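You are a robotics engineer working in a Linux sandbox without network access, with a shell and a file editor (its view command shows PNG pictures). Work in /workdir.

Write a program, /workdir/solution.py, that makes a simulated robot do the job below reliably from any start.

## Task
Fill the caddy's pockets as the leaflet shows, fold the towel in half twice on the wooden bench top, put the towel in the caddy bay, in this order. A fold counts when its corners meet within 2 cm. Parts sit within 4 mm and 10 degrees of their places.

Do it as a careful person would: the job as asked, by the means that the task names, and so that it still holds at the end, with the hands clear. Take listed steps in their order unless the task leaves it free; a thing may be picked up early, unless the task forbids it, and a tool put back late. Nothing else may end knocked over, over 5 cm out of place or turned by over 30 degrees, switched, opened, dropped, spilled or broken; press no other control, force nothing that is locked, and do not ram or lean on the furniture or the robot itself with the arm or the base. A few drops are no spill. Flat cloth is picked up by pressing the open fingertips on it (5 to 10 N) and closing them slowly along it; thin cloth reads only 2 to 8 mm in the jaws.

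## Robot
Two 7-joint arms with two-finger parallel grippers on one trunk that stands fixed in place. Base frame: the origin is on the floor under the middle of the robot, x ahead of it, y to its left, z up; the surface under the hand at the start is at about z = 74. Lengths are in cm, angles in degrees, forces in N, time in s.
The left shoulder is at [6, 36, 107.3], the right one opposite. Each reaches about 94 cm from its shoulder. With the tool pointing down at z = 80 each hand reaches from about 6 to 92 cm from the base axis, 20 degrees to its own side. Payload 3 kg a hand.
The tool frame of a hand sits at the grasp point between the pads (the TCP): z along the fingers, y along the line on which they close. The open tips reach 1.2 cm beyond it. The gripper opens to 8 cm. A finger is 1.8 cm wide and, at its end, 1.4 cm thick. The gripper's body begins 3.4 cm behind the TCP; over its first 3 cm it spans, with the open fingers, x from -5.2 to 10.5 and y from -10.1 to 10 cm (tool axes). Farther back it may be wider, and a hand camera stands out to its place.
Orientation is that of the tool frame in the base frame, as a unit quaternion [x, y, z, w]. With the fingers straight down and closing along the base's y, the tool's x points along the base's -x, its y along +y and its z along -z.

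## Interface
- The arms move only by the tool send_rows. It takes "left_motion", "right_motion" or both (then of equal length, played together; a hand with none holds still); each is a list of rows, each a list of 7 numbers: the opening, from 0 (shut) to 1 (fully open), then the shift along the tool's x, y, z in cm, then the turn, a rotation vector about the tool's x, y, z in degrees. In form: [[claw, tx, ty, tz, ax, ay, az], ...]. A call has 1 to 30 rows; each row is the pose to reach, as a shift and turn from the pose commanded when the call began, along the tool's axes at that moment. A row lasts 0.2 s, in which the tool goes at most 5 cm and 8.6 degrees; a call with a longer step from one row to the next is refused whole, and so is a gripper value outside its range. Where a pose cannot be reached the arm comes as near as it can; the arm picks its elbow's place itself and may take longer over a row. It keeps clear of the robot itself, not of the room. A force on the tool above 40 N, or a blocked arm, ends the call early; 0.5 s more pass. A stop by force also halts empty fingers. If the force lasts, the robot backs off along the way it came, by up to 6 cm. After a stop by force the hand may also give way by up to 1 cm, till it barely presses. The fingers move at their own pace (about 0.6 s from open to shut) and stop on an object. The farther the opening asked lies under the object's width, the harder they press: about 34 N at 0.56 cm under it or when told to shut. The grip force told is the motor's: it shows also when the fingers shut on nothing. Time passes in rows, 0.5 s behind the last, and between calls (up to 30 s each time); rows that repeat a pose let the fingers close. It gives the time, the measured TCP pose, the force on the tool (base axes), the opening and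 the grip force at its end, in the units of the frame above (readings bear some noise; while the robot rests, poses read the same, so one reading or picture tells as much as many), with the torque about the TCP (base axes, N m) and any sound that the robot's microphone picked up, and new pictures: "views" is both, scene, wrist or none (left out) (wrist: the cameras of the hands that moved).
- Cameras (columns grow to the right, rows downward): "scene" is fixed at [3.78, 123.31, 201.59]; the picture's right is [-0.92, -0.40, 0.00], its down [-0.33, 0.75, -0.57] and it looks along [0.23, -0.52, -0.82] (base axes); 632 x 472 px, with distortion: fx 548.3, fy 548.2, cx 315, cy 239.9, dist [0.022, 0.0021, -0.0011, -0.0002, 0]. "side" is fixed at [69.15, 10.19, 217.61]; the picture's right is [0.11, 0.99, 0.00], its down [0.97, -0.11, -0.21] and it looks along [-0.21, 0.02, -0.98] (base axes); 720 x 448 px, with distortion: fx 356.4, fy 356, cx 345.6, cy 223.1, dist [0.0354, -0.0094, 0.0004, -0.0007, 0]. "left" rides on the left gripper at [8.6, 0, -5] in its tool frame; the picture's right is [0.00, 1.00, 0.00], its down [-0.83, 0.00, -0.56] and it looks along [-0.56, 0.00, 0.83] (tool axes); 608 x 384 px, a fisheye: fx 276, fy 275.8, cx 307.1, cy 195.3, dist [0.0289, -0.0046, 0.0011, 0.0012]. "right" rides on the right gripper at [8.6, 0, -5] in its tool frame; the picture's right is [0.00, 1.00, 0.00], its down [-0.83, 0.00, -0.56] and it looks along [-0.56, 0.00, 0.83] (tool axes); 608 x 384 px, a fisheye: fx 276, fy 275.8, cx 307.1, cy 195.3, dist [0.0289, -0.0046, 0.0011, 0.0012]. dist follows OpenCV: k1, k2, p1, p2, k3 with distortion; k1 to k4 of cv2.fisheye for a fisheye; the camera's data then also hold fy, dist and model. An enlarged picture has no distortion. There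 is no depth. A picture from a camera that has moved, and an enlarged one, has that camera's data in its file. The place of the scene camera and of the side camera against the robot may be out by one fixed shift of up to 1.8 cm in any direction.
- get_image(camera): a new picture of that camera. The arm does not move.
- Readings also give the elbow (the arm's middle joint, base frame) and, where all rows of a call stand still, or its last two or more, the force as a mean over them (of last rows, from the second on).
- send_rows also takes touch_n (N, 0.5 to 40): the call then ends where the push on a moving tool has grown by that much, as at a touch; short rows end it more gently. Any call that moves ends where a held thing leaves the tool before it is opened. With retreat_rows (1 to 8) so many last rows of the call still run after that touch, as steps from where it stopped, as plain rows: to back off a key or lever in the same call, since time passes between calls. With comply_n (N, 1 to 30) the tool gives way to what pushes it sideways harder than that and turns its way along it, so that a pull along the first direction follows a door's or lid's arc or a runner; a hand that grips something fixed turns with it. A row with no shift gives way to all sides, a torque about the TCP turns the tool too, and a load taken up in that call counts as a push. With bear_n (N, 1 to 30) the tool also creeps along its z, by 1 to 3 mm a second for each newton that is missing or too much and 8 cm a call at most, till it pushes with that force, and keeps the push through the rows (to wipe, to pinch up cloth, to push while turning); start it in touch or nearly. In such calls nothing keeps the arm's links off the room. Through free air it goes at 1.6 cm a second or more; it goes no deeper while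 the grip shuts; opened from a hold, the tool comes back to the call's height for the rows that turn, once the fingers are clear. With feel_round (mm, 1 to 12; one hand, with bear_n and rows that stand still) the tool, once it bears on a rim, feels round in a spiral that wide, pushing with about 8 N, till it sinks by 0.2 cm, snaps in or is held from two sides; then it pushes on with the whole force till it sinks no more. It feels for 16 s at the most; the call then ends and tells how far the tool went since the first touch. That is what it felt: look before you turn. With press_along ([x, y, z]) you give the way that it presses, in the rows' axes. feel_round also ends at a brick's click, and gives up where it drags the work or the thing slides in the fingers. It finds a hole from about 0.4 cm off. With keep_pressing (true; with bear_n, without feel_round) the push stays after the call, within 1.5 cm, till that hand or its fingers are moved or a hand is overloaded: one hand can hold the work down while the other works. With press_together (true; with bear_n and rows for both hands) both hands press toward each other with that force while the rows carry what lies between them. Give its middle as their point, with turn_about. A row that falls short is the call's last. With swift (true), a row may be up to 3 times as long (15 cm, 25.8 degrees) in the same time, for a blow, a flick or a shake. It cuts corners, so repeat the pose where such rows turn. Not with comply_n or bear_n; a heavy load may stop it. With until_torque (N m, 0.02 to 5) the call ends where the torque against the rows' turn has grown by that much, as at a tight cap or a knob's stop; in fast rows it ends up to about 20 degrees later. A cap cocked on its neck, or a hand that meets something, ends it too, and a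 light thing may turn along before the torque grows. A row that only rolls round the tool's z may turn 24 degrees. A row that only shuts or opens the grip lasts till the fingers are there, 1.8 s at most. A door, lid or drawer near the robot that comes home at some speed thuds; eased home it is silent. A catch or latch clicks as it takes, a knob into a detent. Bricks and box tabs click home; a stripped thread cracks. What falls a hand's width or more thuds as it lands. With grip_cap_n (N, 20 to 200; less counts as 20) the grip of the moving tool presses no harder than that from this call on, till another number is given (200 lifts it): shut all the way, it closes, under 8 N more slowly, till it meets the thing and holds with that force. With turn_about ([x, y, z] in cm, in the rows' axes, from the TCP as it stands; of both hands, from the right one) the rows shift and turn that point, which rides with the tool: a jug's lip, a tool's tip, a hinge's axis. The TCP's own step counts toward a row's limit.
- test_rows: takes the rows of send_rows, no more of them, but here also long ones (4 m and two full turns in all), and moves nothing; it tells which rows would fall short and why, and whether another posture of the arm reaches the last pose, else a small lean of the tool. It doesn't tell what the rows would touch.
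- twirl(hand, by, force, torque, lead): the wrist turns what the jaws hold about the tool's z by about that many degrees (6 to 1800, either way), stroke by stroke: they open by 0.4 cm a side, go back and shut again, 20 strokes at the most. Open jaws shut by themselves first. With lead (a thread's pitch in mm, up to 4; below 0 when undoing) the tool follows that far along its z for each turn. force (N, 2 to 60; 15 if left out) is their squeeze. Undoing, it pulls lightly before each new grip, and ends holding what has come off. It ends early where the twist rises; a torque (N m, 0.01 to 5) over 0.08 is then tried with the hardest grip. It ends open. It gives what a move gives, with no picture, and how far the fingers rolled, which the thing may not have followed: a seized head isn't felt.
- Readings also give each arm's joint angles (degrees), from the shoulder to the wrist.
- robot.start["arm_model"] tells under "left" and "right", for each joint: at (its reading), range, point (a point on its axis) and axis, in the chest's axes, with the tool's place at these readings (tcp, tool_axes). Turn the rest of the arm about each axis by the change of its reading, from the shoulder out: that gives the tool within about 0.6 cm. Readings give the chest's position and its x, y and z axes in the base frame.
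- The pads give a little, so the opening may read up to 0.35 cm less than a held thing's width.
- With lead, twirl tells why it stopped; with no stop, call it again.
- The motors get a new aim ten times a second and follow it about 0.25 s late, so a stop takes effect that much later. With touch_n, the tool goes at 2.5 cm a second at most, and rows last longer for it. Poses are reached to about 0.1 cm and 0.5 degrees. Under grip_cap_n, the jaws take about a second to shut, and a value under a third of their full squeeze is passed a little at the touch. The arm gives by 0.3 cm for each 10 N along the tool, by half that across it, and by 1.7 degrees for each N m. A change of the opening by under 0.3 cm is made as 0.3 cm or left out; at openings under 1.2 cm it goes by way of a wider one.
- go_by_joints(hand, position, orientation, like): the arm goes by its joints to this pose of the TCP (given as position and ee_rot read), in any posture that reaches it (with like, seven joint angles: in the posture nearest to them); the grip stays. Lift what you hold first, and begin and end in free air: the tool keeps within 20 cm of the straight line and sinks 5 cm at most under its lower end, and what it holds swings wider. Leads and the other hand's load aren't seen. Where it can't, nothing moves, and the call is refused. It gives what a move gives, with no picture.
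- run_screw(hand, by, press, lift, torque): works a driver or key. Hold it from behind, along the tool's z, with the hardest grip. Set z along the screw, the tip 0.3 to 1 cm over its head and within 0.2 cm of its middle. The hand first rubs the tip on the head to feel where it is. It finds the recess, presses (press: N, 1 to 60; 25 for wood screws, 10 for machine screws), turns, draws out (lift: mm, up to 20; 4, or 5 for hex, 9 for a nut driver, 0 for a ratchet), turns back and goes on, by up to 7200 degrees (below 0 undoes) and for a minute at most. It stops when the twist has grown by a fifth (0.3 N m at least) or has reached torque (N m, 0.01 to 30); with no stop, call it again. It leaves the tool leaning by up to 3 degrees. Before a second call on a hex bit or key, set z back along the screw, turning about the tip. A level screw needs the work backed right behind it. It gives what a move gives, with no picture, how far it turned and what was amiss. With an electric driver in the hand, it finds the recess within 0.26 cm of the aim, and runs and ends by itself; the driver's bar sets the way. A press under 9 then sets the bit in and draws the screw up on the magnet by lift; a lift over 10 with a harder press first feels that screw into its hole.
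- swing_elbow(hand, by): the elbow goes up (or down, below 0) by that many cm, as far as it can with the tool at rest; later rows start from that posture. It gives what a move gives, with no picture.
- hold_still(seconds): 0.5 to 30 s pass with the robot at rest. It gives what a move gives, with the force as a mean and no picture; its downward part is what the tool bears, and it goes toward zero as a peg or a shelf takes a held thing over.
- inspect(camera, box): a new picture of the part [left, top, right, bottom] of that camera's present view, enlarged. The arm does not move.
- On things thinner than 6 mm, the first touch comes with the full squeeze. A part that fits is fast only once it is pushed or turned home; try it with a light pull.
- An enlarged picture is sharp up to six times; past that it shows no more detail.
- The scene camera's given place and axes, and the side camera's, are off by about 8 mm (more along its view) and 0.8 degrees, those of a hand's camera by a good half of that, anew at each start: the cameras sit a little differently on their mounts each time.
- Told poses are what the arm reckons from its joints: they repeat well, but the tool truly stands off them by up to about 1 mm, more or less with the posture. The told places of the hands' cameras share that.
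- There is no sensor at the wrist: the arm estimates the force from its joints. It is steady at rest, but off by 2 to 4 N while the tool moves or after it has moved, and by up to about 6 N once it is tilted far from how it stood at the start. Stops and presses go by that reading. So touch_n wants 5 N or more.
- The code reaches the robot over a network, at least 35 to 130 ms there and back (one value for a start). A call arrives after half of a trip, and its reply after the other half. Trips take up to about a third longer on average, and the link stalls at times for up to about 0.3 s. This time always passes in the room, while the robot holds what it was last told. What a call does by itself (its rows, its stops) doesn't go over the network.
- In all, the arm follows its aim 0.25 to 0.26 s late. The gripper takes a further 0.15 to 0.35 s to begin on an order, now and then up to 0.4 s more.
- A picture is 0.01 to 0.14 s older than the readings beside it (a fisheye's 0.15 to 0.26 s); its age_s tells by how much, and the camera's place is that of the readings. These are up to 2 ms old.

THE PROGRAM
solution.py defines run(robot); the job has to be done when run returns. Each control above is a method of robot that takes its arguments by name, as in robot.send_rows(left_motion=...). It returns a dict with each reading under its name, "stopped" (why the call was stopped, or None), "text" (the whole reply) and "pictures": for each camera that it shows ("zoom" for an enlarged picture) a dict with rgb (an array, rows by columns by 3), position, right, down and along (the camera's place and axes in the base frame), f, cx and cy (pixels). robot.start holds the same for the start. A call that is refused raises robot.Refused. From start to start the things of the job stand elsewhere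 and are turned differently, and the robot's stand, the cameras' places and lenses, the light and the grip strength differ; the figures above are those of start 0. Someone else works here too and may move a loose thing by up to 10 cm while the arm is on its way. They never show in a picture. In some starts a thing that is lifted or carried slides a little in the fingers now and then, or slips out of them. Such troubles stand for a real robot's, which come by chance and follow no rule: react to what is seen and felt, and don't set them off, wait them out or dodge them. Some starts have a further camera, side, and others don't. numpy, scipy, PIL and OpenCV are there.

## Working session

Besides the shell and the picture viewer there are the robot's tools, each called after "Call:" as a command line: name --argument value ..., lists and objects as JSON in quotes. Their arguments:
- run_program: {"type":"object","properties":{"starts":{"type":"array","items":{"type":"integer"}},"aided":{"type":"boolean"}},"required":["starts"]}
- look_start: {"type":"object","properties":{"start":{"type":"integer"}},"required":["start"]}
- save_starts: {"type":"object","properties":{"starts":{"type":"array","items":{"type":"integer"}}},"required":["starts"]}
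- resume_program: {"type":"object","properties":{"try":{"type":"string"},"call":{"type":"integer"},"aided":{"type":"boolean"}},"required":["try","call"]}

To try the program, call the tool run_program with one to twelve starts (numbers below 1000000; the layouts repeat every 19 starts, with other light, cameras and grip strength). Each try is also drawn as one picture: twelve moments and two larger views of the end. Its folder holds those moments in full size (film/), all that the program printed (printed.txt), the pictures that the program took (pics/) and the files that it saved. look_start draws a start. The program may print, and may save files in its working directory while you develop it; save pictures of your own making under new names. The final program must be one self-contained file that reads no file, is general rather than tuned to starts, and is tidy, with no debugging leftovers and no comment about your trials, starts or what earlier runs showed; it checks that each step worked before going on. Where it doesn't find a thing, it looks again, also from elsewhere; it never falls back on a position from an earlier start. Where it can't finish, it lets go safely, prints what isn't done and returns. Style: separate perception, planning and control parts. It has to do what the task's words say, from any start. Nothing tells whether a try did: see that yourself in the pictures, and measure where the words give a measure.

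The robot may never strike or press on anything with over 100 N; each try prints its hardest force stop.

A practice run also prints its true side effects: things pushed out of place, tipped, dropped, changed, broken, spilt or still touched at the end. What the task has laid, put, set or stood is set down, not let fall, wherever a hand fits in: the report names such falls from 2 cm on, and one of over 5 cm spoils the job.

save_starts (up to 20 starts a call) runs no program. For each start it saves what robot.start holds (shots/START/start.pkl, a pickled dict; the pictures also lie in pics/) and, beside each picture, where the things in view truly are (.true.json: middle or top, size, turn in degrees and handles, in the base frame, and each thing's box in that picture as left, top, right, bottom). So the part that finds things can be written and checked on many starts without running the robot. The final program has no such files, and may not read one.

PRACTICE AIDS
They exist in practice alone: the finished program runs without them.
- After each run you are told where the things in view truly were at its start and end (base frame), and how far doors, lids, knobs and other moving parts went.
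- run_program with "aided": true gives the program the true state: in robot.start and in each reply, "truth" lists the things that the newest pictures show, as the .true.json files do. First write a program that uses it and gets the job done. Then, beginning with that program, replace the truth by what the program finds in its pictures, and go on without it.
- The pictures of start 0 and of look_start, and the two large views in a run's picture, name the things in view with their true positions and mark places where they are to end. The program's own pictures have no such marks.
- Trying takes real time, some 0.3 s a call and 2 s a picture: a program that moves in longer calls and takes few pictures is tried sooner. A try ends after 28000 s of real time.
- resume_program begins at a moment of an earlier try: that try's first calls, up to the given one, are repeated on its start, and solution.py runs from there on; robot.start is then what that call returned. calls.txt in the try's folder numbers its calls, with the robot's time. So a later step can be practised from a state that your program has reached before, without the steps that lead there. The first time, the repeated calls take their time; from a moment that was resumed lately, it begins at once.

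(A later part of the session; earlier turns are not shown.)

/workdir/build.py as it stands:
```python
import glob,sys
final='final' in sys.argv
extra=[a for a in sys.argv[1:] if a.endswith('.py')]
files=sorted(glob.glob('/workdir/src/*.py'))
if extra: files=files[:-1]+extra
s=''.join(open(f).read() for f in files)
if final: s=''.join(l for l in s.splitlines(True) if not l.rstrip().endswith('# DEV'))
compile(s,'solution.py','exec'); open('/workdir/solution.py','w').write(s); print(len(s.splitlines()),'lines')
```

```bash
cd /workdir; cat src/d_towel.py src/e_towel.py
```

```text
# ======================================================================================
# Perception: the towel
# ======================================================================================

CELL_CM = 0.2
BENCH_GRID = np.stack(np.meshgrid(np.arange(24, 84, CELL_CM), np.arange(-20, 100, CELL_CM), [TABLE + 0.15],
                                  indexing='ij'), -1)[:, :, 0]


def round_brush(radius):
    return cv2.getStructuringElement(cv2.MORPH_ELLIPSE, (2 * int(radius / CELL_CM) + 1,) * 2)


def in_sight(view, solids, height):
    """The cells of BENCH_GRID that a view shows, with some solids (each given by its corners) in the way."""
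    eye, hidden = view.pose.p, np.zeros(BENCH_GRID.shape[:2], np.uint8)
    for corners in solids:
        spots = eye + (corners - eye) * (BENCH_GRID[0, 0, 2] + height - eye[2]) / np.minimum(corners[:, 2:] - eye[2], -1)
        cells = np.int32(((spots - BENCH_GRID[0, 0])[:, 1::-1] / CELL_CM).round())
        cv2.fillConvexPoly(hidden, cv2.convexHull(cells), 1)
    return (sample(view.clear, view.project(BENCH_GRID + height * Z)) > 0.5) & (cv2.dilate(hidden, round_brush(0.2)) == 0)


def towel_mask(view, seen, height):
    """The cells of BENCH_GRID in which a view shows the towel: red cloth, and the pale stripes that adjoin it."""
    r, g, b = np.moveaxis(sample(view.rgb, view.project(BENCH_GRID + height * Z)) + 6, -1, 0)
    red = np.uint8(seen & (r - g > 0.2 * r + 8) & (g - b < 0.21 * (r - g)) & (b - g < 0.4 * (r - g)))
    red = cv2.morphologyEx(red, cv2.MORPH_OPEN, round_brush(0.4))
    pale = seen & (r * b > 0.96 * g * g) & (r > 1.06 * g) & (g - b < 0.14 * r) & (r > 70)
    cloth = cv2.morphologyEx(red | pale & cv2.dilate(red, round_brush(1.0)), cv2.MORPH_OPEN, round_brush(0.2))
    return cv2.morphologyEx(cloth, cv2.MORPH_CLOSE, round_brush(0.8)) > 0


def find_towel(views, caddy, height=0.0):
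    """The towel's outline. From two sides, its raised parts count where they stand."""
    walls = [caddy(solid.corners) for solid in CADDY_BODY[1:]]
    seen = np.array([in_sight(view, walls, height) for view in views])
    masks = np.array([towel_mask(view, cells, height) for view, cells in zip(views, seen)])
    return Outline(ndimage.binary_fill_holes(largest_patch(masks.any(0) & (masks | ~seen).all(0))), seen.any(0))


@dataclass(eq=False)
class Corner:
    """A convex corner of the towel's outline."""
    tip: np.ndarray
    sides: np.ndarray       # the directions in which the outline leaves the tip: clockwise, anticlockwise
    straight: np.ndarray    # how far the outline runs straight along each of them

    @property
    def angle(self):
        return angle_between(*self.sides)

    @property
    def outward(self):
        return -unit(self.sides.sum(0))

    @property
    def doubt(self):
        """Near 0 for what looks like a true corner of the cloth, lying flat."""
        return max(self.angle - 92, (88 - self.angle) / 3, 0) / 15 + np.maximum(7 - self.straight, 0).sum() / 6

    def __repr__(self): return f'({self.tip[0]:.1f},{self.tip[1]:.1f} a{self.angle:.0f} s{self.straight[0]:.0f}/{self.straight[1]:.0f})'  # DEV


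class Outline:
    """The towel's outline on the bench: points at even spacing, anticlockwise."""

    def __init__(self, mask, seen):
        self.mask, self.area = mask, mask.sum() * CELL_CM ** 2
        self.points, self.corners = np.zeros((0, 3)), []
        if self.area < 10:
            return
        ring = max(cv2.findContours(np.uint8(mask), cv2.RETR_EXTERNAL, cv2.CHAIN_APPROX_NONE)[0], key=len)[:, 0]
        ring = ndimage.gaussian_filter1d(BENCH_GRID[ring[:, 1], ring[:, 0]], 1.0, axis=0, mode='wrap')
        ring = ring if np.cross(ring, np.roll(ring, -1, 0))[:, 2].sum() > 0 else ring[::-1]
        along = np.r_[0, np.cumsum(np.linalg.norm(np.roll(ring, -1, 0) - ring, axis=1))]
        self.points = np.stack([np.interp(np.arange(0, along[-1], CELL_CM), along[:-1], axis, period=along[-1])
                                for axis in ring.T], -1)
        span = int(3.0 / CELL_CM)
        back, ahead = (unit(np.roll(self.points, shift, 0) - self.points) for shift in (span, -span))
        bend = np.degrees(np.arctan2(np.cross(ahead, back)[:, 2], -(ahead * back).sum(1)))
        peaks = (bend > 40) & (bend == ndimage.maximum_filter1d(bend, 2 * span, mode='wrap'))
        cells = (self.points - BENCH_GRID[0, 0])[:, 1::-1] / CELL_CM
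        peaks &= sample(cv2.erode(np.float32(seen), round_brush(0.6), borderValue=0), cells) > 0.5
        self.corners = [self._corner(index) for index in np.flatnonzero(peaks)]

    def _corner(self, index):
        ring = np.roll(self.points, -index, 0)
        runs = [ring[:len(ring) // 2:-1], ring[:len(ring) // 2]]
        lines = [fit_line(run[int(0.8 / CELL_CM):int(5.0 / CELL_CM)]) for run in runs]
        (start, way), (other_start, other_way) = lines
        tip = start + way * np.cross(other_start - start, other_way)[2] / (np.cross(way, other_way)[2] + 1e-9)
        tip = tip if np.linalg.norm(tip - ring[0]) < 0.9 else ring[0]
        return Corner(tip, np.array([way, other_way]), np.array([straight_length(run) for run in runs]))

    def nearest(self, point, within):
        """The corner nearest to a point, or None."""
        near = [corner for corner in self.corners if np.linalg.norm((corner.tip - point)[:2]) < within]
        return min(near, key=lambda corner: np.linalg.norm(corner.tip - point), default=None)

    def extent(self, way):
        """How far the outline reaches back and forth along a direction."""
        return np.percentile(self.points @ way, (4, 96))


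def is_edge(first, second, length):
    """Do two corners, in anticlockwise order, bound a flat and straight edge of this length?"""
    chord = second.tip - first.tip
    return (abs(np.linalg.norm(chord) - length) < 1.5 and max(first.doubt, second.doubt) < 0.8
            and max(angle_between(first.sides[1], chord), angle_between(second.sides[0], -chord)) < 12)


def fit_line(points):
    """A point on the line that fits some points best, and its direction from the first toward the last."""
    way = np.linalg.svd(points - points.mean(0), full_matrices=False)[2][0]
    return points.mean(0), way * np.sign(way @ (points[-1] - points[0]))


def straight_length(run):
    """How far a run of points keeps close to its chord."""
    for end in range(10, len(run), 3):
        chord = run[end] - run[3]
        if abs(np.cross(run[3:end] - run[3], unit(chord))[:, 2]).max() > 0.35 + 0.02 * np.linalg.norm(chord):
            return np.linalg.norm(run[end - 3] - run[0])
    return np.linalg.norm(run[-1] - run[0])


# ======================================================================================
# Planning: pinches and paths for the towel
# ======================================================================================

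TOWEL_LONG, TOWEL_SHORT = 39.2, 27.3
HOLD_YAW = {'left': -90.0, 'right': 90.0}       # jaws closing along x, cameras on the outer sides
PINCH_LEVEL = TABLE + TIP + 0.25                # TCP height at which the tips touch a sheet of cloth
NEAR_EDGE = 35.5                                # x at which the towel's near edge is to lie
INSET = 1.2                                     # corners are held this far from the side edges


def cloth_pose(hand, point, yaw=None, pitch=0.0):
    """A downward tool at a point, leaning outward as far as the arm needs to get there."""
    yaw, offset = HOLD_YAW[hand] if yaw is None else yaw, vec(*point) - SHOULDERS[hand]
    lack = np.hypot(*offset[:2]) - 78.0 + ((point[2] - 88.0) / 11) ** 2
    gain = 0.3 * max(np.cos(np.radians(yaw - heading(offset))), 0.3)
    return Pose(point, tool_turn(yaw, min(pitch, -min(lack / gain, 40)) if lack > 0 else pitch))


def at_height(point, height):
    return vec(*point[:2], TABLE + height)


@dataclass(eq=False)
class Pinch:
    """One finger pins the cloth, the other sweeps its edge in from outside and presses it against the first."""
    hand: str
    edge: np.ndarray        # where the sweep meets the edge
    way: np.ndarray         # from the pinning finger toward the sweeping one
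    yaw: float
    depth: float = 4.8
    margin: float = 1.0
    step: float = 0.15      # the pinning finger stands this much higher than the other
    travel: float = 1.0     # the sweeping finger's share of the closing

    @property
    def opening(self):
        return self.depth + self.margin

    def pose(self, closed=0.0, lift=0.0):
        """The tool's pose when the jaws have closed by this share."""
        point = self.edge + self.way * ((0.5 + closed * (0.5 - self.travel)) * self.opening - self.depth)
        level = cloth_pose(self.hand, (*self.edge[:2], PINCH_LEVEL), self.yaw)
        roll = turn(np.cross(Z, self.way), np.degrees(self.step / (self.opening + 1)))
        return Pose((*point[:2], PINCH_LEVEL + lift), roll @ level.R)

    def fits(self, relief):
        return (angle_between(self.pose().R[:, 2], -Z) < 22 and self.edge[0] > BENCH_EDGE + 1.5
                and relief.clearance(self.pose(lift=0.3)(hand_points(self.opening))) > 0.2)


def ridge_pinch(hand, point, way, yaw, opening):
    """Both fingers stand on the cloth and close evenly, raising a ridge through a point."""
    return Pinch(hand, point, way, yaw_along(way, yaw), depth=opening / 2, margin=opening / 2, step=0.0, travel=0.5)


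def yaw_along(way, near):
    """The yaw, nearest to a given one, at which the jaws close along a direction."""
    return near + wrap(heading(way) - 90 - near, 180)


def pinch_at(hand, corner, yaw, step):
    """The pinch of a corner by jaws that are turned to a yaw."""
    way = turn(Z, yaw) @ Y
    way = way * np.sign(way @ corner.outward)
    inside = corner.tip - INSET * np.sqrt(2) * corner.outward
    return Pinch(hand, inside + way * (way @ (corner.tip - inside)), way, yaw, step=step)


def plan_pinch(hand, corner, relief, step=0.2):
    """The best pinch of a corner that keeps clear of all else, or None."""
    def cost(pinch):
        return (angle_between(pinch.way, corner.outward) / 45 + angle_between(pinch.pose().R[:, 2], -Z) / 10
                + abs(pinch.yaw - HOLD_YAW[hand]) / 120)

    pinches = [pinch_at(hand, corner, yaw, step) for yaw in middle_yaw(hand, corner.tip) + np.arange(-135, 136, 10)]
    return next((pinch for pinch in sorted(pinches, key=cost)
                 if angle_between(pinch.way, corner.outward) < 50 and pinch.fits(relief)), None)


@dataclass(eq=False)
class Edge:
    """A straight edge on the towel's near side, by its two ends."""
    left: np.ndarray
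    right: np.ndarray

    @property
    def along(self):
        return unit(self.left - self.right)

    @property
    def inward(self):
        return np.cross(self.along, Z)

    def hold_point(self, hand):
        return self.left - INSET * self.along if hand == 'left' else self.right + INSET * self.along

    def pinch(self, hand):
        return Pinch(hand, self.hold_point(hand), -self.inward, yaw_along(self.inward, HOLD_YAW[hand]))


def near_edge(outline):
    """The towel's long edge, if it lies flat and faces the robot; else None."""
    for left, right in itertools.permutations(outline.corners, 2):
        if is_edge(left, right, TOWEL_LONG) and angle_between(left.tip - right.tip, Y) < 30:
            return Edge(left.tip, right.tip)
    return None


def partner_cost(corner, held):
    """How unlikely it is that a corner shares a long edge with the one that is held at a point."""
    distance = np.linalg.norm(corner.tip - held) + 3.5
    return min(abs(distance - TOWEL_LONG) / 3, 1.8 + abs(distance - 47) / 6)


def landing(target, inward, half, short, height):
    """The last points of a fold: from over the crease down to where the held edge falls onto a target."""
    crease, radius = at_height(target + half * inward, height), half - short
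    return [crease + share * radius * (np.sin(angle) * Z - np.cos(angle) * inward)
            for angle, share in ((np.radians(48), 0.88), (np.radians(20), 0.96), (0.0, 1.0))]
```

```bash
cd /workdir; cat r_t1.py r_d2.py r_x.py mk.sh
```

```text
def quick_scene(arms):
    k = Kitting(arms); arms.go('left', PARKING['left'])
    first, caddy = k.sight_caddy(); middle = caddy((0, -20, 2))
    views = [first] + [k.view_from(middle + offset, *angles) for offset, *angles in (((0, 0, 0), -60, 40, 32), ((0, -2, 0), 90, 48, 32), ((11, -1, 0), 130, 15, 27))]
    scene = Scene(calibrate(views, caddy)); scene.leaflet = find_leaflet(views, scene.caddy)
    f = Folding(arms, scene); f.prepare(); arms.wall = f.wall
    pickle.dump((scene.caddy.p, scene.caddy.R, scene.leaflet and scene.leaflet.p, scene.bare, scene.clutter, f.wall, {h: (m.error, m.gain) for h, m in arms.mounts.items()}), open('state.pkl', 'wb'))
    return f
def restore(arms, run):
    p, R, leaf, bare, clutter, wall, mounts = pickle.load(open(f'/workdir/runs/{run}/state.pkl', 'rb'))
    scene = Scene(Pose(p, R), leaflet=None if leaf is None else Pose(leaf), bare=bare, clutter=clutter)
    for h, (e, g) in mounts.items(): arms.mounts[h].error, arms.mounts[h].gain = e, g
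    f = Folding(arms, scene); f.wall = arms.wall = wall; f.relief = Relief(scene, clutter_height=4.2); f.right_end = wall + 3.6
    return f

def variant():
    n = int(open('/workdir/variant.txt').read()); open('/workdir/variant.txt', 'w').write(str(n + 1)); return n
def peek(f, point, yaw, slant=55, distance=24):
    f.arms.go('left', f.cloth.raised('left', 12), viewpoint('left', point, yaw, slant, distance), opening=OPEN)
    f.arms.look('left')
def strip_frame(outline):
    pts = outline.points
    (cx, cy), (a, b), ang = cv2.minAreaRect(np.float32(pts[:, :2]))
    way = turn(Z, ang + (0 if a > b else 90)) @ X
    way = way * np.sign(way[1] + 1e-9); across = np.cross(way, Z)
    e, g = outline.extent(way), outline.extent(across)
    LOG('rect', np.ptp(e).round(2), np.ptp(g).round(2), 'heading', round(heading(way), 1))
    return at_height(e.mean() * way + g.mean() * across, 0.15), way, across
def REL(arms, tag, look=True):
    if look: arms.look('left')
    C = TOWEL(arms)
    if C is None: return LOG('@', tag, 'unseen')
    m = max(np.linalg.norm(C[i] - C[j]) for i in range(4) for j in range(i)); q = max(np.linalg.norm((C[i] - C[j])[:2]) for i in range(4) for j in range(i))
    o = C[0] * (1, 1, 0) + (0, 0, 74)
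    LOG('@', tag, f'3D {m:.1f} xy {q:.1f}', C[0, :2].round(1).tolist(), (C - o).round(1).tolist(), 'tcp', (arms.pose('left').p - o).round(1).tolist(), arms.width('left'))
def turn_page(f, depth=5.0, step=0.3, pull=8, low=2.4, short=6.0, side=0.0, margin=0.9):
    arms, cloth = f.arms, f.cloth
    o = f.see('left', 0.15); REL(arms, 'FOLD1', False)
    c, way, across = strip_frame(o); half = np.ptp(o.extent(way)) / 2 + 0.2; c = c + side * across
    p = Pinch('left', c + half * way, way, yaw_along(way, 0), depth=depth, margin=margin, step=step)
    if not (cloth.hover(p) and cloth.sweep(p, rows=8)): return False
    REL(arms, 'shut')
    at = lambda point: cloth_pose('left', point, p.yaw)
    arms.go('left', at(at_height(c + (half - depth) * way, 6.5)), at(at_height(c + (half - depth + pull) * way, 6.5)), speed=2.5)
    r = 19.7 - short; crease = at_height(c + (pull + 0.5) * way, 1.3)
    arc = lambda a, k=1: at(crease + k * r * (np.cos(np.radians(a)) * way + np.sin(np.radians(a)) * Z))
    arms.go('left', arc(45, .95), arc(70, .92), arc(95, .9), speed=2.5)
    o = f.see('left', 0.1)
    ends = sorted(o.corners, key=lambda k: k.tip @ way)[:2]
    target = np.mean([k.tip for k in ends], 0) + side * across; C = TOWEL(arms); true = C[C[:, 2].argsort()[:2]].mean(0); LOG('@ bias', (true - target) @ way); target = target + way * ((true - target) @ way)
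    crease = at_height(target + 19.7 * way, 1.3)
    if not arms.go('left', arc(125, .9), arc(148, .95), arc(165), at(at_height(target + short * way, low)), speed=1.5): return False
    REL(arms, 'held'); return True
def jaws(f, moves, rows=3):
    """moves: (rear finger back by, front finger forward by, lift), from where the hand is"""
    arms = f.arms; start = arms.pose('left'); back = unit(start.R[:, 1] * (1, 1, 0)); back = back * np.sign(back[1])
    for rear, front, lift in moves:
        arms.follow({'left': [Step(start.shifted(back * (rear - front) / 2 + lift * Z), rear + front + 0.3, rows=rows), Step(rows=1)]}, speed=1.2)
        REL(arms, f'jaws {rear} {front} {lift}')
def finish(f):
    arms = f.arms; p = arms.pose('left').p
    arms.go('left', f.cloth.raised('left', 10), speed=2.5)
    peek(f, at_height(p - 1 * Y, 0.5), 30, 58, 20); REL(arms, 'END', False)
def inch(f, point, way, by, opening=5.6, step=-0.2, press=5):
    arms, cloth = f.arms, f.cloth
    p = Pinch('left', point, way, yaw_along(way, 0), depth=0.0, margin=opening, step=step)
    cloth.hover(p); arms.go('left', p.pose(lift=2.5), speed=3); arms.go('left', p.pose(lift=0.5), speed=0.6)
    arms.follow({'left': [Step(rows=4)]}, bear_n=press); REL(arms, 'pressed')
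    z = arms.pose('left').p[2] - p.pose().p[2]
    arms.follow({'left': [Step(p.pose(by / opening, z), opening - by, rows=6), Step(rows=2)]}, bear_n=press); REL(arms, 'drawn')
    arms.go('left', arms.pose('left').shifted(2 * Z), arms.pose('left').shifted(6 * Z), speed=1.2); REL(arms, 'off')
def top(f, point):
    peek(f, point, 0, 10, 24); REL(f.arms, 'TOP', False)
def tent(f, lift=5.5, inset=1.2, side=0.0, tip=1.2, opening=8.0, first=4.8):
    arms, cloth = f.arms, f.cloth
    o = f.see('left', 0.15); REL(arms, 'FOLD1', False)
    c, way, across = strip_frame(o)
    p = ridge_pinch('left', c + (6.9 - inset) * across, -way, 0, first)
    cloth.hover(p); cloth.sweep(p, rows=10, press=7); REL(arms, 'shut')
    arms.go('left', cloth.raised('left', lift), speed=1.0); REL(arms, 'lift')
    arms.follow({'left': [Step(opening=opening, rows=5), Step()]})
    q = lambda h: cloth_pose('left', at_height(c + side * across, h), p.yaw)
    arms.go('left', cloth.raised('left', 9), q(9), speed=2); REL(arms, 'over')
    arms.go('left', q(TIP + tip), speed=1.2); REL(arms, 'astride')
    arms.follow({'left': [Step(opening=0.0, rows=8), Step()]}); REL(arms, 'clamped')
    return cloth.holds('left')
def edge_lay(f, y=33, low=2.0, hang=23):
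    arms, cloth = f.arms, f.cloth
    at = lambda x, y, h, yaw=0: cloth_pose('left', (x, f.wall + y, TABLE + h), yaw)
    arms.go('left', cloth.raised('left', 16), at(44, 24, hang), speed=2); REL(arms, 'up')
    arms.go('left', at(36, y, hang, -45), at(28, y, hang, -90), speed=2, spin=5); REL(arms, 'hang')
    if not arms.go('left', at(28, y, 8, -90), at(32, y, 3.5, -90), at(49, y, 3, -90), at(52, y, low, -90), speed=2): return
    REL(arms, 'held')
    e = arms.pose('left').shifted(2.5 * X)
    arms.follow({'left': [Step(e, 5.0, rows=4), Step(rows=2), Step(e.shifted(2 * X + 9 * Z))]}, speed=2)
    peek(f, vec(44, f.wall + y, 75), -90, 15, 28); REL(arms, 'END', False)
def drape1(f, opening=4.8, mid=13.45, low=2.2, inset=1.6, roll=0, rows=10):
    arms, cloth = f.arms, f.cloth
    edge = near_edge(f.survey()); LOG(edge); REL(arms, 'FLAT', False)
    P = [ridge_pinch(h, (edge.left - inset * edge.along if h == 'left' else edge.right + inset * edge.along) + mid * edge.inward, -edge.inward, HOLD_YAW[h], opening) for h in HANDS]
    for p in P: cloth.hover(p)
    if not cloth.sweep(*P, rows=rows): return False
    REL(arms, 'shut')
    span = np.linalg.norm(arms.pose('left').p - arms.pose('right').p); y = f.wall + 2.2 + inset
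    cloth.lead({h: cloth.raised(h, 8) for h in HANDS}, abreast(44, y, 18, span), abreast(28, y, 18, span), speed=3)
    lean = lambda pair, a: {h: Pose(p.p, turn(Y, a) @ p.R) for h, p in pair.items()}
    if not cloth.lead(abreast(27.5, y, 7, span), abreast(32, y, 3.5, span), lean(abreast(44, y, 3.2, span), roll), lean(abreast(48, y, low, span), roll), speed=2): return False
    ends = {h: arms.pose(h).shifted(2.5 * X) for h in HANDS}
    arms.follow({h: [Step(e, 5.0, rows=4), Step(rows=2), Step(cloth_pose(h, e.p + 1 * X + 9 * Z))] for h, e in ends.items()}, speed=2)
    arms.go('right', cloth.raised('right', 16), f.aside('right'))
    arms.go('left', cloth.raised('left', 18), viewpoint('left', vec(47, f.wall + 24, TABLE), 0, 18, 42), opening=OPEN)
    return True
def tent2(f, lift=5.5, inset=1.2, side=2.3, tip=0.4, first=4.8):
    arms, cloth = f.arms, f.cloth
    o = f.see('left', 0.15); REL(arms, 'FOLD1', False)
    c, way, across = strip_frame(o); wide = np.ptp(o.extent(across))
    p = ridge_pinch('left', c + (wide / 2 + 0.1 - inset) * across, -way, 0, first)
    cloth.hover(p); cloth.sweep(p, rows=10, press=7)
    arms.go('left', cloth.raised('left', lift), speed=1.0); REL(arms, 'lift')
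    arms.follow({'left': [Step(opening=OPEN, rows=5), Step()]})
    q = lambda h: cloth_pose('left', at_height(c + side * across, h), p.yaw)
    arms.go('left', cloth.raised('left', 7), q(7), q(TIP + tip), speed=1.2)
    arms.follow({'left': [Step(opening=0.0, rows=8), Step()]}); REL(arms, 'clamped')
    return cloth.holds('left')
def lay2(f, y=30, low=2.0, hang=21, roll=0):
    arms, cloth = f.arms, f.cloth
    at = lambda x, y, h, yaw=0, roll=0: Pose((x, f.wall + y, TABLE + h), turn(Y, roll) @ tool_turn(yaw, 0))
    arms.go('left', cloth.raised('left', hang), at(37, y, hang, -45), at(28, y, hang, -90), speed=2, spin=5); REL(arms, 'hang')
    if not arms.go('left', at(28, y, 13, -90), at(38, y, 5, -90), at(47, y, 3.3, -90, roll), at(52, y, low, -90, roll), speed=2): return
    REL(arms, 'held')
    e = arms.pose('left').shifted(2.5 * X)
    arms.follow({'left': [Step(e, 5.0, rows=4), Step(rows=2), Step(cloth_pose('left', e.p + 2 * X + 9 * Z))]}, speed=2)
    peek(f, vec(44, f.wall + y, 75), -90, 15, 28); REL(arms, 'END', False)
def stow(f, depth=5.0, margin=1.2, step=0.3, hang=24, roll=0):
    arms, cloth, caddy = f.arms, f.cloth, f.scene.caddy
    o = f.see('left', 0.5); REL(arms, 'PACKET', False)
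    c, way, across = strip_frame(o)
    if np.ptp(o.extent(way)) < 17: way, across = across, way
    way = way * np.sign(way[0]); spine = c + way * np.ptp(o.extent(way)) / 2
    p = Pinch('left', spine, way, yaw_along(way, -90), depth=depth, margin=margin, step=step)
    if not (cloth.hover(p) and cloth.sweep(p, rows=10)): return False
    REL(arms, 'shut')
    s = arms.pose('left'); at = lambda x, h, roll=0: Pose(caddy((x, 4, h)), turn(Y, roll) @ tool_turn(-90, 0))
    arms.go('left', Pose(at_height(s.p - 1 * way, 8), s.R), Pose(at_height(s.p - 10 * way, hang), s.R), speed=2)
    arms.go('left', at(-19, hang), speed=2.5); REL(arms, 'hang')
    if not arms.go('left', at(-19, 16), at(-9, 8), at(1, 4.5, roll), at(5.5, 3.0, roll), speed=2): return
    REL(arms, 'held')
    e = cloth_pose('left', arms.pose('left').p + 2.5 * X)
    arms.follow({'left': [Step(e, 5.0, rows=4), Step(rows=2), Step(e.shifted(9 * Z))]}, speed=2)
    peek(f, caddy((-3, 4, 1)), -90, 15, 28); REL(arms, 'END', False)
def run(robot):
    arms = Arms(robot); f = restore(arms, '038_start0'); cloth = f.cloth
    try:
        stow(f, depth=[5.0, 6.2][variant()])
    except Exception: LOG(__import__('traceback').format_exc())
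cat r_t1.py r_d2.py r_x.py > r_run.py; python build.py r_run.py; echo 0 > variant.txt
```

```bash
cd /workdir; cat src/a_head.py src/f_control.py src/g_parts.py src/z_run.py
```

```text
"""Kit a pit caddy: fill its pockets as the leaflet shows, fold the towel twice, lay it in the bay.

Lengths are in cm, angles in degrees, forces in N; poses are in the robot's base frame.
"""
import copy
import functools
import itertools
from dataclasses import dataclass, field, replace

import cv2
import numpy as np
from scipy import ndimage
from scipy.spatial import ConvexHull
from scipy.spatial.transform import Rotation
import pickle, time, os  # DEV
np.set_printoptions(precision=2, suppress=True, linewidth=200)  # DEV
cv2.setNumThreads(1)  # DEV
T0 = time.time()  # DEV
def LOG(*a):  # DEV
    with open('log.txt', 'a') as f: print(f'[{time.time() - T0:.0f}]', *a, file=f)  # DEV


# ======================================================================================
# Geometry
# ======================================================================================

X, Y, Z = np.eye(3)


def vec(*values):
    return np.array(values, float)


def unit(v):
    v = np.asarray(v, float)
    return v / (np.linalg.norm(v, axis=-1, keepdims=True) + 1e-12)


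def turn(axis, degrees):
    """Rotation matrix about an axis."""
    return Rotation.from_rotvec(unit(axis) * np.radians(degrees)).as_matrix()


def rotvec(matrix):
    """Rotation vector of a matrix, in degrees."""
    return Rotation.from_matrix(matrix).as_rotvec(degrees=True)


def heading(v):
    return float(np.degrees(np.arctan2(v[1], v[0])))


def angle_between(a, b):
    return float(np.degrees(np.arccos(np.clip(unit(a) @ unit(b), -1, 1))))


def wrap(degrees, period=360.0):
    return (degrees + period / 2) % period - period / 2


class Pose:
    """A rigid transform: rotation matrix R and position p."""

    def __init__(self, p=(0, 0, 0), R=np.eye(3)):
        self.p, self.R = np.array(p, float), np.array(R, float)

    def __matmul__(self, other):
        return Pose(self.p + self.R @ other.p, self.R @ other.R)

    def __call__(self, points):
        return np.asarray(points, float) @ self.R.T + self.p

    def __repr__(self): return f'<{self.p} yaw {heading(self.R[:, 0]):.1f} z {self.R[:, 2]}>'  # DEV
    def inv(self):
        return Pose(-self.R.T @ self.p, self.R.T)

    def shifted(self, shift):
        return Pose(self.p + shift, self.R)

    def nudged(self, step):
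        """Moved by a shift and a rotation vector (radians), both along its own axes."""
        return self @ Pose(step[:3], Rotation.from_rotvec(step[3:]).as_matrix())

    def towards(self, other, share):
        spin = Rotation.from_rotvec(share * rotvec(self.R.T @ other.R), degrees=True)
        return Pose(self.p + share * (other.p - self.p), self.R @ spin.as_matrix())

    def gap(self, other):
        """Distance and angle to another pose."""
        return np.linalg.norm(self.p - other.p), np.linalg.norm(rotvec(self.R.T @ other.R))
VERBOSE = False  # DEV
def TRUE(arms, part):  # DEV
    names = {'servo': 'spare servo', 'motor': 'spare motor', 'cell': 'purple cell'}  # DEV
    c = part.pose((part.kind.corners.min(0) + part.kind.corners.max(0)) / 2)  # DEV
    T = [t for t in getattr(arms, 'truth', None) or [] if t['name'] == names.get(part.kind.name, part.kind.name)]  # DEV
    t = min(T, key=lambda t: np.linalg.norm(c - t['centre']), default=None)  # DEV
    return f"| err {c - t['centre']} T{part.tilt:.1f}/{t['tilt']} y{wrap(heading(part.pose.R[:, 0]) - t['yaw']):.1f}" if t else ''  # DEV
SHOWN = []  # DEV
def TOWEL(arms):  # DEV
    t = [t for t in getattr(arms, 'truth', None) or [] if t['name'] == 'towel']  # DEV
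    return np.array(t[0]['own_corners']) if t else None  # DEV
def SHOW(arms, view=None, o=None):  # DEV
    if view is None: view = arms.look('left')  # DEV
    C = TOWEL(arms); k = 1.0  # DEV
    im = np.clip(sample(view.rgb, view.project(BENCH_GRID)), 0, 255).astype(np.uint8)  # DEV
    px = lambda p: (int(round((p[1] + 20) / CELL_CM)), int(round((p[0] - 24) / CELL_CM)))  # DEV
    for p in o.points if o else []: im[min(px(p)[1], 299), min(px(p)[0], 599)] = (0, 255, 255)  # DEV
    for c in o.corners if o else []: cv2.putText(im, f'{c.doubt:.1f}', px(c.tip + 2 * c.outward), 0, .35, (0, 0, 0), 1)  # DEV
    for i, c in enumerate(C if C is not None else []): cv2.putText(im, str(i + 1), px(c + (1, -.8, 0)), 0, .4, (0, 200, 0) if c[2] < 76 else (0, 0, 255), 1)  # DEV
    y0 = int((getattr(arms, 'wall', 23) + 10) / CELL_CM); im = im[:250, y0:y0 + 320].copy(); n = len(SHOWN); SHOWN.append(n)  # DEV
    cv2.putText(im, str(n), (3, 14), 0, .5, (255, 0, 255), 2); cv2.imwrite(f'o{n:02d}.png', im[..., ::-1])  # DEV
    LOG(f'#{n}', arms.reply['time_s'], None if C is None else C.tolist(), f'area {o.area:.0f} {o.corners}' if o else '')  # DEV
def MARK(arms, tag, *more):  # DEV
    if tag[0].islower(): arms.look('left')  # DEV
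    C = TOWEL(arms)  # DEV
    if C is None: return LOG('@', tag, 'unseen')  # DEV
    d = lambda i, j: round(float(np.linalg.norm(C[i] - C[j])), 1)  # DEV
    LOG('@', tag, f'pairs {d(0, 1)} {d(2, 3)} max {max(d(i, j) for i in range(4) for j in range(i))}', C.tolist(), *more)  # DEV


# ======================================================================================
# Control: the arms and their cameras
# ======================================================================================

HANDS = ('left', 'right')


class Stuck(Exception):
    """A step of the job cannot be done."""


@dataclass
class Step:
    """A corner of a hand's path. What is left out stays as it is."""
    pose: Pose = None
    opening: float = None
    rows: int = 1           # at least so many rows are taken to get there


class Arms:
    """The robot's controls, in terms of poses in the base frame."""

    def __init__(self, robot):
        self.robot, self.reply = robot, robot.start
        self.openings = {hand: min(self.width(hand), OPEN) for hand in HANDS}
        self.mounts = {hand: Mount() for hand in HANDS}
        self.reach = {}

    def pose(self, hand):
        return Pose(self.reply[f'{hand}_position'], Rotation.from_quat(self.reply[f'{hand}_ee_rot']).as_matrix())

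    def width(self, hand):
        return self.reply[f'{hand}_width']

    def force(self, hand):
        return vec(*self.reply.get(f'{hand}_mean force', self.reply[f'{hand}_wrist_force']))

    def _rows(self, hand, poses, openings):
        start, spin, rows = self.pose(hand).inv(), np.zeros(3), []
        for pose, opening in zip(poses, openings):
            short_way = rotvec(start.R @ pose.R)
            spin = min((short_way, short_way - 360 * unit(short_way)), key=lambda way: np.linalg.norm(way - spin))
            rows.append([float(value) for value in (np.clip(opening / OPEN, 0, 1), *(start @ pose).p, *spin)])
        return rows

    def follow(self, paths, speed=4.5, spin=7.5, **options):
        """Lead one or both hands through their steps together. Tells whether they got to the end.

        speed (cm) and spin (degrees) limit each row; the options are those of send_rows.
        """
        poses, openings = {h: [self.pose(h)] for h in paths}, {h: [self.openings[h]] for h in paths}
        for steps in zip(*paths.values()):
            ends = {h: step.pose or poses[h][-1] for h, step in zip(paths, steps)}
            count = int(np.ceil(max([step.rows for step in steps]
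                                    + [np.linalg.norm(ends[h].p - poses[h][-1].p) / speed for h in paths]
                                    + [turn_between(h, poses[h][-1], ends[h]) / spin for h in paths])))
            for hand, step in zip(paths, steps):
                poses[hand] += steps_between(hand, poses[hand][-1], ends[hand], count)
                last = openings[hand][-1]
                openings[hand] += list(np.linspace(last, last if step.opening is None else step.opening, count + 1)[1:])
        total = len(next(iter(poses.values()))) - 1
        for rows in np.array_split(np.arange(1, total + 1), (total + 29) // 30):
            part = slice(rows[0], rows[-1] + 1)
            motions = {f'{h}_motion': self._rows(h, poses[h][part], openings[h][part]) for h in paths}
            try:
                self.reply = self.robot.send_rows(**motions, **options)
            except self.robot.Refused:
                LOG('REFUSED', __import__('sys').exc_info()[1])  # DEV
                return False
            self.openings.update({h: openings[h][rows[-1]] for h in paths})
            gaps = [self.pose(h).gap(poses[h][rows[-1]]) for h in paths]
            if VERBOSE or self.reply['stopped']: LOG('  ', self.reply['time_s'], (self.reply['stopped'] or '')[:60], *[f'{h[0]} {self.pose(h).p} F{self.force(h)} w{self.width(h)}' for h in paths], np.round(gaps, 2).tolist())  # DEV
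            if self.reply['stopped'] or any(gap[0] > (3.0 if 'bear_n' in options else 0.8) or gap[1] > 4 for gap in gaps):
                if not self.reply['stopped']: LOG('   SHORT', np.round(gaps, 2).tolist(), [poses[h][rows[-1]] for h in paths], self.reply['text'][:200].replace('\n', ' | '))  # DEV
                return False
        return True

    def go(self, hand, *poses, opening=None, **options):
        return self.follow({hand: [Step(pose, opening) for pose in poses]}, **options)

    def set_jaws(self, hand, opening):
        """Open or shut the jaws where the hand is, and return the width that they come to."""
        self.follow({hand: [Step(opening=opening)]})
        return self.width(hand)

    def can_reach(self, hand, pose):
        """Does the arm get to a pose by way of a point above it?"""
        key = (hand, *(pose.p / 3).round(), *(pose.R.ravel() * 6).round())
        if key not in self.reach:
            start = self.pose(hand)
            above = Pose((*pose.p[:2], max(pose.p[2], TABLE + 14)), pose.R)
            poses = steps_between(hand, start, above, 2 + int(turn_between(hand, start, above) / 45)) + [pose]
            try:
                answer = self.robot.test_rows(**{f'{hand}_motion': self._rows(hand, poses, [OPEN] * len(poses))})
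                self.reach[key] = 'every row is in reach' in answer['text']
            except self.robot.Refused:
                self.reach[key] = False
            if not self.reach[key]: LOG('   out of reach', pose, 'from', start, len(poses), answer['text'][:330].replace('\n', ' | '))  # DEV
        return self.reach[key]

    def _view(self, hand, picture):
        return View(picture, self.mounts[hand], self.pose(hand), self.width(hand))

    def look(self, hand):
        reply = self.robot.get_image(camera=hand)
        self.truth = reply.get('truth')  # DEV
        return self._view(hand, reply['pictures'][hand])

    def look_closer(self, hand, view, points):
        """An enlarged picture of some points in the hand camera's present view."""
        uv, (rows, cols) = view.project(points), view.raw.shape[:2]
        middle, half = (uv.min(0) + uv.max(0)) / 2, max(np.ptp(uv, axis=0).max() / 2 + 15, 50)
        box = np.clip([*(middle - half), *(middle + half)], 0, [cols - 1, rows - 1] * 2)
        return self._view(hand, self.robot.inspect(camera=hand, box=[int(edge) for edge in box])['pictures']['zoom'])


# ======================================================================================
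# The job, first step: the parts go into their pockets
# ======================================================================================

WIDE_SEARCH = (1.5, 1.0, 0.6, 0.4, 0.25, 0.2)
PARKING = {'left': Pose((36, 62, 106), tool_turn(0)), 'right': Pose((36, -45, 106), tool_turn(0))}


class Kitting:
    """Fills the caddy's pockets with the right hand."""
    hand = 'right'

    def __init__(self, arms):
        self.arms, self.scene, self.planner = arms, None, None

    # ---- looking

    def fly(self, end, opening=None, load=None):
        """Move over everything to a pose; load is a part in the jaws and its grip."""
        start = self.arms.pose(self.hand)
        points = hand_points(OPEN)
        if load:
            points = np.vstack([points, load[1].frame.inv()(part_points(load[0].kind))])
        relief = Relief(self.scene, without=load[:1] if load else ())
        up, across, _ = flight(self.hand, start, end, relief, points)
        return self.arms.follow({self.hand: [Step(up), Step(across, opening)]})

    def view_from(self, target, yaw, slant, distance):
        pose = viewpoint(self.hand, target, yaw, slant, distance)
        if self.scene and self.scene.clutter is not None:
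            self.fly(pose, OPEN)
        else:
            self.arms.go(self.hand, pose, opening=OPEN)
        return self.arms.look(self.hand)

    def sight_caddy(self):
        """A picture from above that shows the caddy, and the caddy's rough pose."""
        for y in (-12, 10, -34):
            view = self.view_from(vec(50, y, TABLE), 0, 20, 42)
            if self.scene is None:
                balance_colours(view)
            caddy = spot_caddy(view)
            if caddy:
                return view, caddy
        raise Stuck('the caddy was not found')

    def survey(self, side=0.0):
        """Look at the caddy and the spares from five sides and bring the scene up to date."""
        first, caddy = self.sight_caddy()
        middle = caddy((0, -20, 2)) + side * Y
        views = [first] + [self.view_from(middle + offset, *angles) for offset, *angles in
                           (((0, 0, 0), -60, 40, 32), ((-9, -1, 0), 30, 12, 27),
                            ((0, -2, 0), 90, 48, 32), ((11, -1, 0), 130, 15, 27))]
        if self.scene is None:
            self.scene = Scene(calibrate(views, caddy))
            self.scene.leaflet = find_leaflet(views, self.scene.caddy)
            self.planner = MovePlanner(self.hand, self.scene, functools.partial(self.arms.can_reach, self.hand))
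        else:
            self.scene.move_caddy(refit_caddy(views, caddy, [], WIDE_SEARCH)[0])
        scene = self.scene
        scene.board = find_board(views, scene.caddy)
        known = [rated(fit_level(part, views, (0.5, 0.3, 0.2)), views) if scene.is_home(part)
                 else polish(part, views, scene)[1] for part in scene.parts]
        scene.parts = [part for part in known if part.quality > 0.4]
        missing = [kind for kind, _, _ in POCKETS]
        for part in scene.parts:
            missing.remove(part.kind)
        if missing:
            y = scene.caddy.p[1]
            scene.parts += find_parts(views, missing, scene, (26, y - 52 + min(side, 0), TABLE + 0.3),
                                      (80, y + 15 + max(side, 0), TABLE + 9))
        map_benches(views, scene)
        LOG('survey', scene.caddy, 'mount', self.arms.mounts['right'].error, *[f'\n    {p.kind.name} {p.centre} T{p.tilt:.0f} y{heading(p.pose.R[:, 0]):.0f} q{p.quality:.2f} {"home" * scene.is_home(p)}' for p in scene.parts])  # DEV

    def examine(self, part):
        """Look at a part from both its ends and from above. Tells whether it is still there."""
        along = heading(part.pose.R[:, 2] if part.tilt > 10 else part.pose.R[:, 1])
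        middle = middle_yaw(self.hand, part.centre)
        yaws = sorted((middle + wrap(along + offset - middle) for offset in (0, 180)),
                      reverse=yaw_and_lean(self.hand, self.arms.pose(self.hand))[0] > middle)
        views = [self.view_from(part.centre, yaw, slant, 21)
                 for yaw, slant in ((yaws[0], 45), (np.mean(yaws), 20), (yaws[1], 45))]
        seen = fit_part(part.kind, part.centre, views, self.scene, [part])
        LOG('examined', part.kind.name, seen.centre, f'T{seen.tilt:.0f} q{seen.quality:.2f}', seen.pose, 'moved', np.round(seen.pose.gap(part.pose), 2), TRUE(self.arms, seen))  # DEV
        part.pose, part.sunk, part.examined = seen.pose, seen.sunk, seen.quality > 0.4
        return part.examined

    def choose_part(self, pocket):
        """The part that is to go into a pocket: one that stands upright and near it, if there is a choice."""
        for side in (0, -15, 15, None):
            spares = [p for p in self.scene.parts if p.kind is pocket[0] and not self.scene.is_home(p)]
            if spares or side is None:
                goal = self.scene.goal(pocket).p
                return min(spares, key=lambda p: p.tilt + np.linalg.norm(p.centre - goal), default=None)
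            self.survey(side)

    # ---- handling

    def take(self, move):
        """Grip a part, after a last look at it. Tells whether it is in the jaws."""
        arms, hand, part, stop = self.arms, self.hand, move.part, move.take
        hover = stop.tool.shifted(7 * way_in(stop.tool))
        if not self.fly(hover, stop.opening):
            return False
        view = arms.look(hand)
        seen = rated(fit_level(part, [view], (0.6, 0.3, 0.2)), [view])
        shift = np.linalg.norm(seen.centre - part.centre)
        LOG('hover', seen.centre - part.centre, f'turn {seen.pose.gap(part.pose)[1]:.1f} q{seen.quality:.2f}', TRUE(arms, seen))  # DEV
        if seen.quality < (0.15 if part.examined else 0.3) or shift > 0.7:
            return False
        tool = seen.pose @ part.pose.inv() @ stop.tool if seen.quality > 0.35 else stop.tool
        arms.go(hand, tool.shifted(7 * way_in(tool)))
        arms.go(hand, tool, touch_n=8)
        if np.linalg.norm(arms.pose(hand).p - tool.p) < 0.4:
            width = arms.set_jaws(hand, 0)
            LOG('gripped', width, 'of', move.grip.width, 'off', arms.pose(hand).p - tool.p, arms.force(hand))  # DEV
            if abs(width - move.grip.width + 0.15) < 0.5:
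                return True
            arms.set_jaws(hand, stop.opening)
        arms.go(hand, hover, speed=2)
        return False

    def measure_grip(self, move):
        """The grip as the camera shows it, or None if the part is gone; the caddy is checked on the way."""
        arms, hand, kind = self.arms, self.hand, move.part.kind
        if arms.width(hand) < 1.0:
            return None
        view = arms.look(hand)
        held = move.grip.frame.inv()
        close = arms.look_closer(hand, view, (view.tool @ held)(kind.corners))
        quality, fitted = fit_held(kind, held, [close])
        LOG('held', fitted.p - held.p, f'pitch {rotvec(fitted.R @ held.R.T)[1]:.1f} q{quality:.2f} w{arms.width(hand)}', TRUE(arms, Part(kind, view.tool @ fitted)))  # DEV
        if move.pocket:
            parts = [Part(kind, view.tool @ fitted)] + [part for part in self.scene.parts if part is not move.part]
            caddy, share = refit_caddy([view], self.scene.caddy, parts)
            LOG('caddy', caddy.p - self.scene.caddy.p, f'{heading(caddy.R[:, 0]):.2f} q{share:.2f}')  # DEV
            if share < 0.3:
                caddy, share = refit_caddy([view], spot_caddy(view) or caddy, parts, WIDE_SEARCH)
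            if share >= 0.3:
                self.scene.move_caddy(caddy)
        return replace(move.grip, frame=fitted.inv()) if quality > 0.25 else move.grip

    def carry(self, move):
        """Bring a held part over its destination, planning anew if it has turned in the jaws."""
        for _ in range(3):
            self.fly(move.leave.tool, load=(move.part, move.grip))
            grip = self.measure_grip(move)
            if grip is None:
                return None
            move = self.planner.revised(move, grip, self.arms.pose(self.hand)) or replace(move, grip=grip, pocket=None)
            tool = self.arms.pose(self.hand)
            if np.linalg.norm((tool.p - move.leave.tool.p)[:2]) < 1.0 and tool.gap(move.leave.tool)[1] < 10:
                break
        return move

    def seat(self, move):
        """Lower a held part into its pocket. Tells whether it went in."""
        arms, hand = self.arms, self.hand
        in_caddy = self.scene.caddy.inv() @ move.leave.part
        drop = (move.leave.tool.p - move.leave.part(move.grip.frame.p))[2]
        depth = FOAM_TOP - CADDY_FLOOR

        def tool_at(height):
            return (self.scene.caddy @ in_caddy @ move.grip.frame).shifted(Z * height)

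        for _ in range(3):
            arms.go(hand, Pose((*tool_at(0).p[:2], arms.pose(hand).p[2]), tool_at(0).R), tool_at(depth + 0.7), speed=2)
            move.grip = self.measure_grip(move)
            if move.grip is None:
                return False
            arms.go(hand, tool_at(depth + 0.4))
            arms.go(hand, tool_at(drop), speed=0.4, touch_n=7)
            if arms.pose(hand).p[2] - tool_at(0).p[2] > 0.9:
                p0 = arms.pose(hand).p  # DEV
                arms.follow({hand: [Step(rows=3)]}, bear_n=8, feel_round=4)
                LOG('FEEL', move.part.kind.name, 'depth', round(p0[2] - tool_at(0).p[2], 2), 'went', arms.pose(hand).p - p0, [l for l in arms.reply['text'].split('\n') if 'fe' in l or 'stop' in l])  # DEV
            short = arms.pose(hand).p[2] - tool_at(drop).p[2]
            LOG('seat short', round(short, 2), arms.pose(hand).p - tool_at(drop).p, arms.force(hand))  # DEV
            if short + drop < 0.9:
                return True
        arms.go(hand, tool_at(depth + 1))
        return False

    def let_go(self, move):
        arms, hand = self.arms, self.hand
        arms.set_jaws(hand, arms.width(hand) + 0.85)
        arms.go(hand, arms.pose(hand).shifted(5 * Z), speed=2)

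    def set_down(self, move):
        self.arms.go(self.hand, move.leave.tool.shifted(Z), speed=2)
        self.arms.go(self.hand, move.leave.tool.shifted(-0.05 * Z), speed=0.3, touch_n=6)
        self.let_go(move)
        move.part.pose, move.part.sunk, move.part.examined = move.leave.part, 0.0, False

    def perform(self, move):
        """Carry out a move. Tells whether the part is seen to be where it should be afterwards."""
        move = self.take(move) and self.carry(move)
        if not move:
            return False
        part, pocket = move.part, move.pocket
        if pocket and not self.seat(move):
            move = move.grip and self.planner.revised(replace(move, pocket=None), move.grip, self.arms.pose(self.hand))
            move = move and self.carry(move)
            if not move:
                return False
            pocket = None
        if not pocket:
            self.set_down(move)
            return self.examine(part)
        self.let_go(move)
        view = self.arms.look(self.hand)
        part.pose, part.sunk = self.scene.goal(pocket), FOAM_TOP - CADDY_FLOOR
        self.scene.move_caddy(refit_caddy([view], self.scene.caddy, self.scene.parts)[0])
        seen = rated(fit_level(part, [view], (0.5, 0.3, 0.2)), [view])
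        LOG('placed', part.kind.name, seen.centre - part.centre, f'q{seen.quality:.2f}', TRUE(self.arms, seen))  # DEV
        return seen.quality > 0.3 and self.scene.holds(pocket, seen)

    def clear_the_row(self):
        """Stand up the parts that lie close to the pockets while there is still room to grip them."""
        for part in list(self.scene.parts):
            if part.tilt > 25 and (self.scene.caddy.inv()(part.centre))[1] > -19.5 and self.examine(part):
                move = self.planner.move_part(part, None)
                if move and not self.perform(move):
                    return self.survey()

    def fill(self, pocket):
        """Bring a part into a pocket, by as many moves and new looks as it takes."""
        patience = 8
        while patience > 0 and not self.scene.is_filled(pocket):
            part = self.choose_part(pocket)
            if self.scene.is_filled(pocket) or part is None:
                return
            there = part.tilt < 3 or part.examined or self.examine(part)
            move = there and self.planner.next_move(part, pocket)
            patience -= 4 if move is None else 1
            if not (move and self.perform(move)):
                LOG('NO MOVE' if move is None else 'FAILED', part.kind.name)  # DEV
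                self.survey()

    def run(self):
        """Fill all pockets, and return the names of the parts that are not in them in the end."""
        self.arms.go('left', PARKING['left'])
        self.survey()
        self.clear_the_row()
        for _ in range(2):
            for pocket in POCKETS:
                self.fill(pocket)
            self.survey()
            missing = [pocket[0].name for pocket in POCKETS if not self.scene.is_filled(pocket)]
            if not missing:
                break
        return missing


def run(robot):
    arms = Arms(robot)
    LOG('missing', Kitting(arms).run(), arms.reply['time_s'])  # DEV
```

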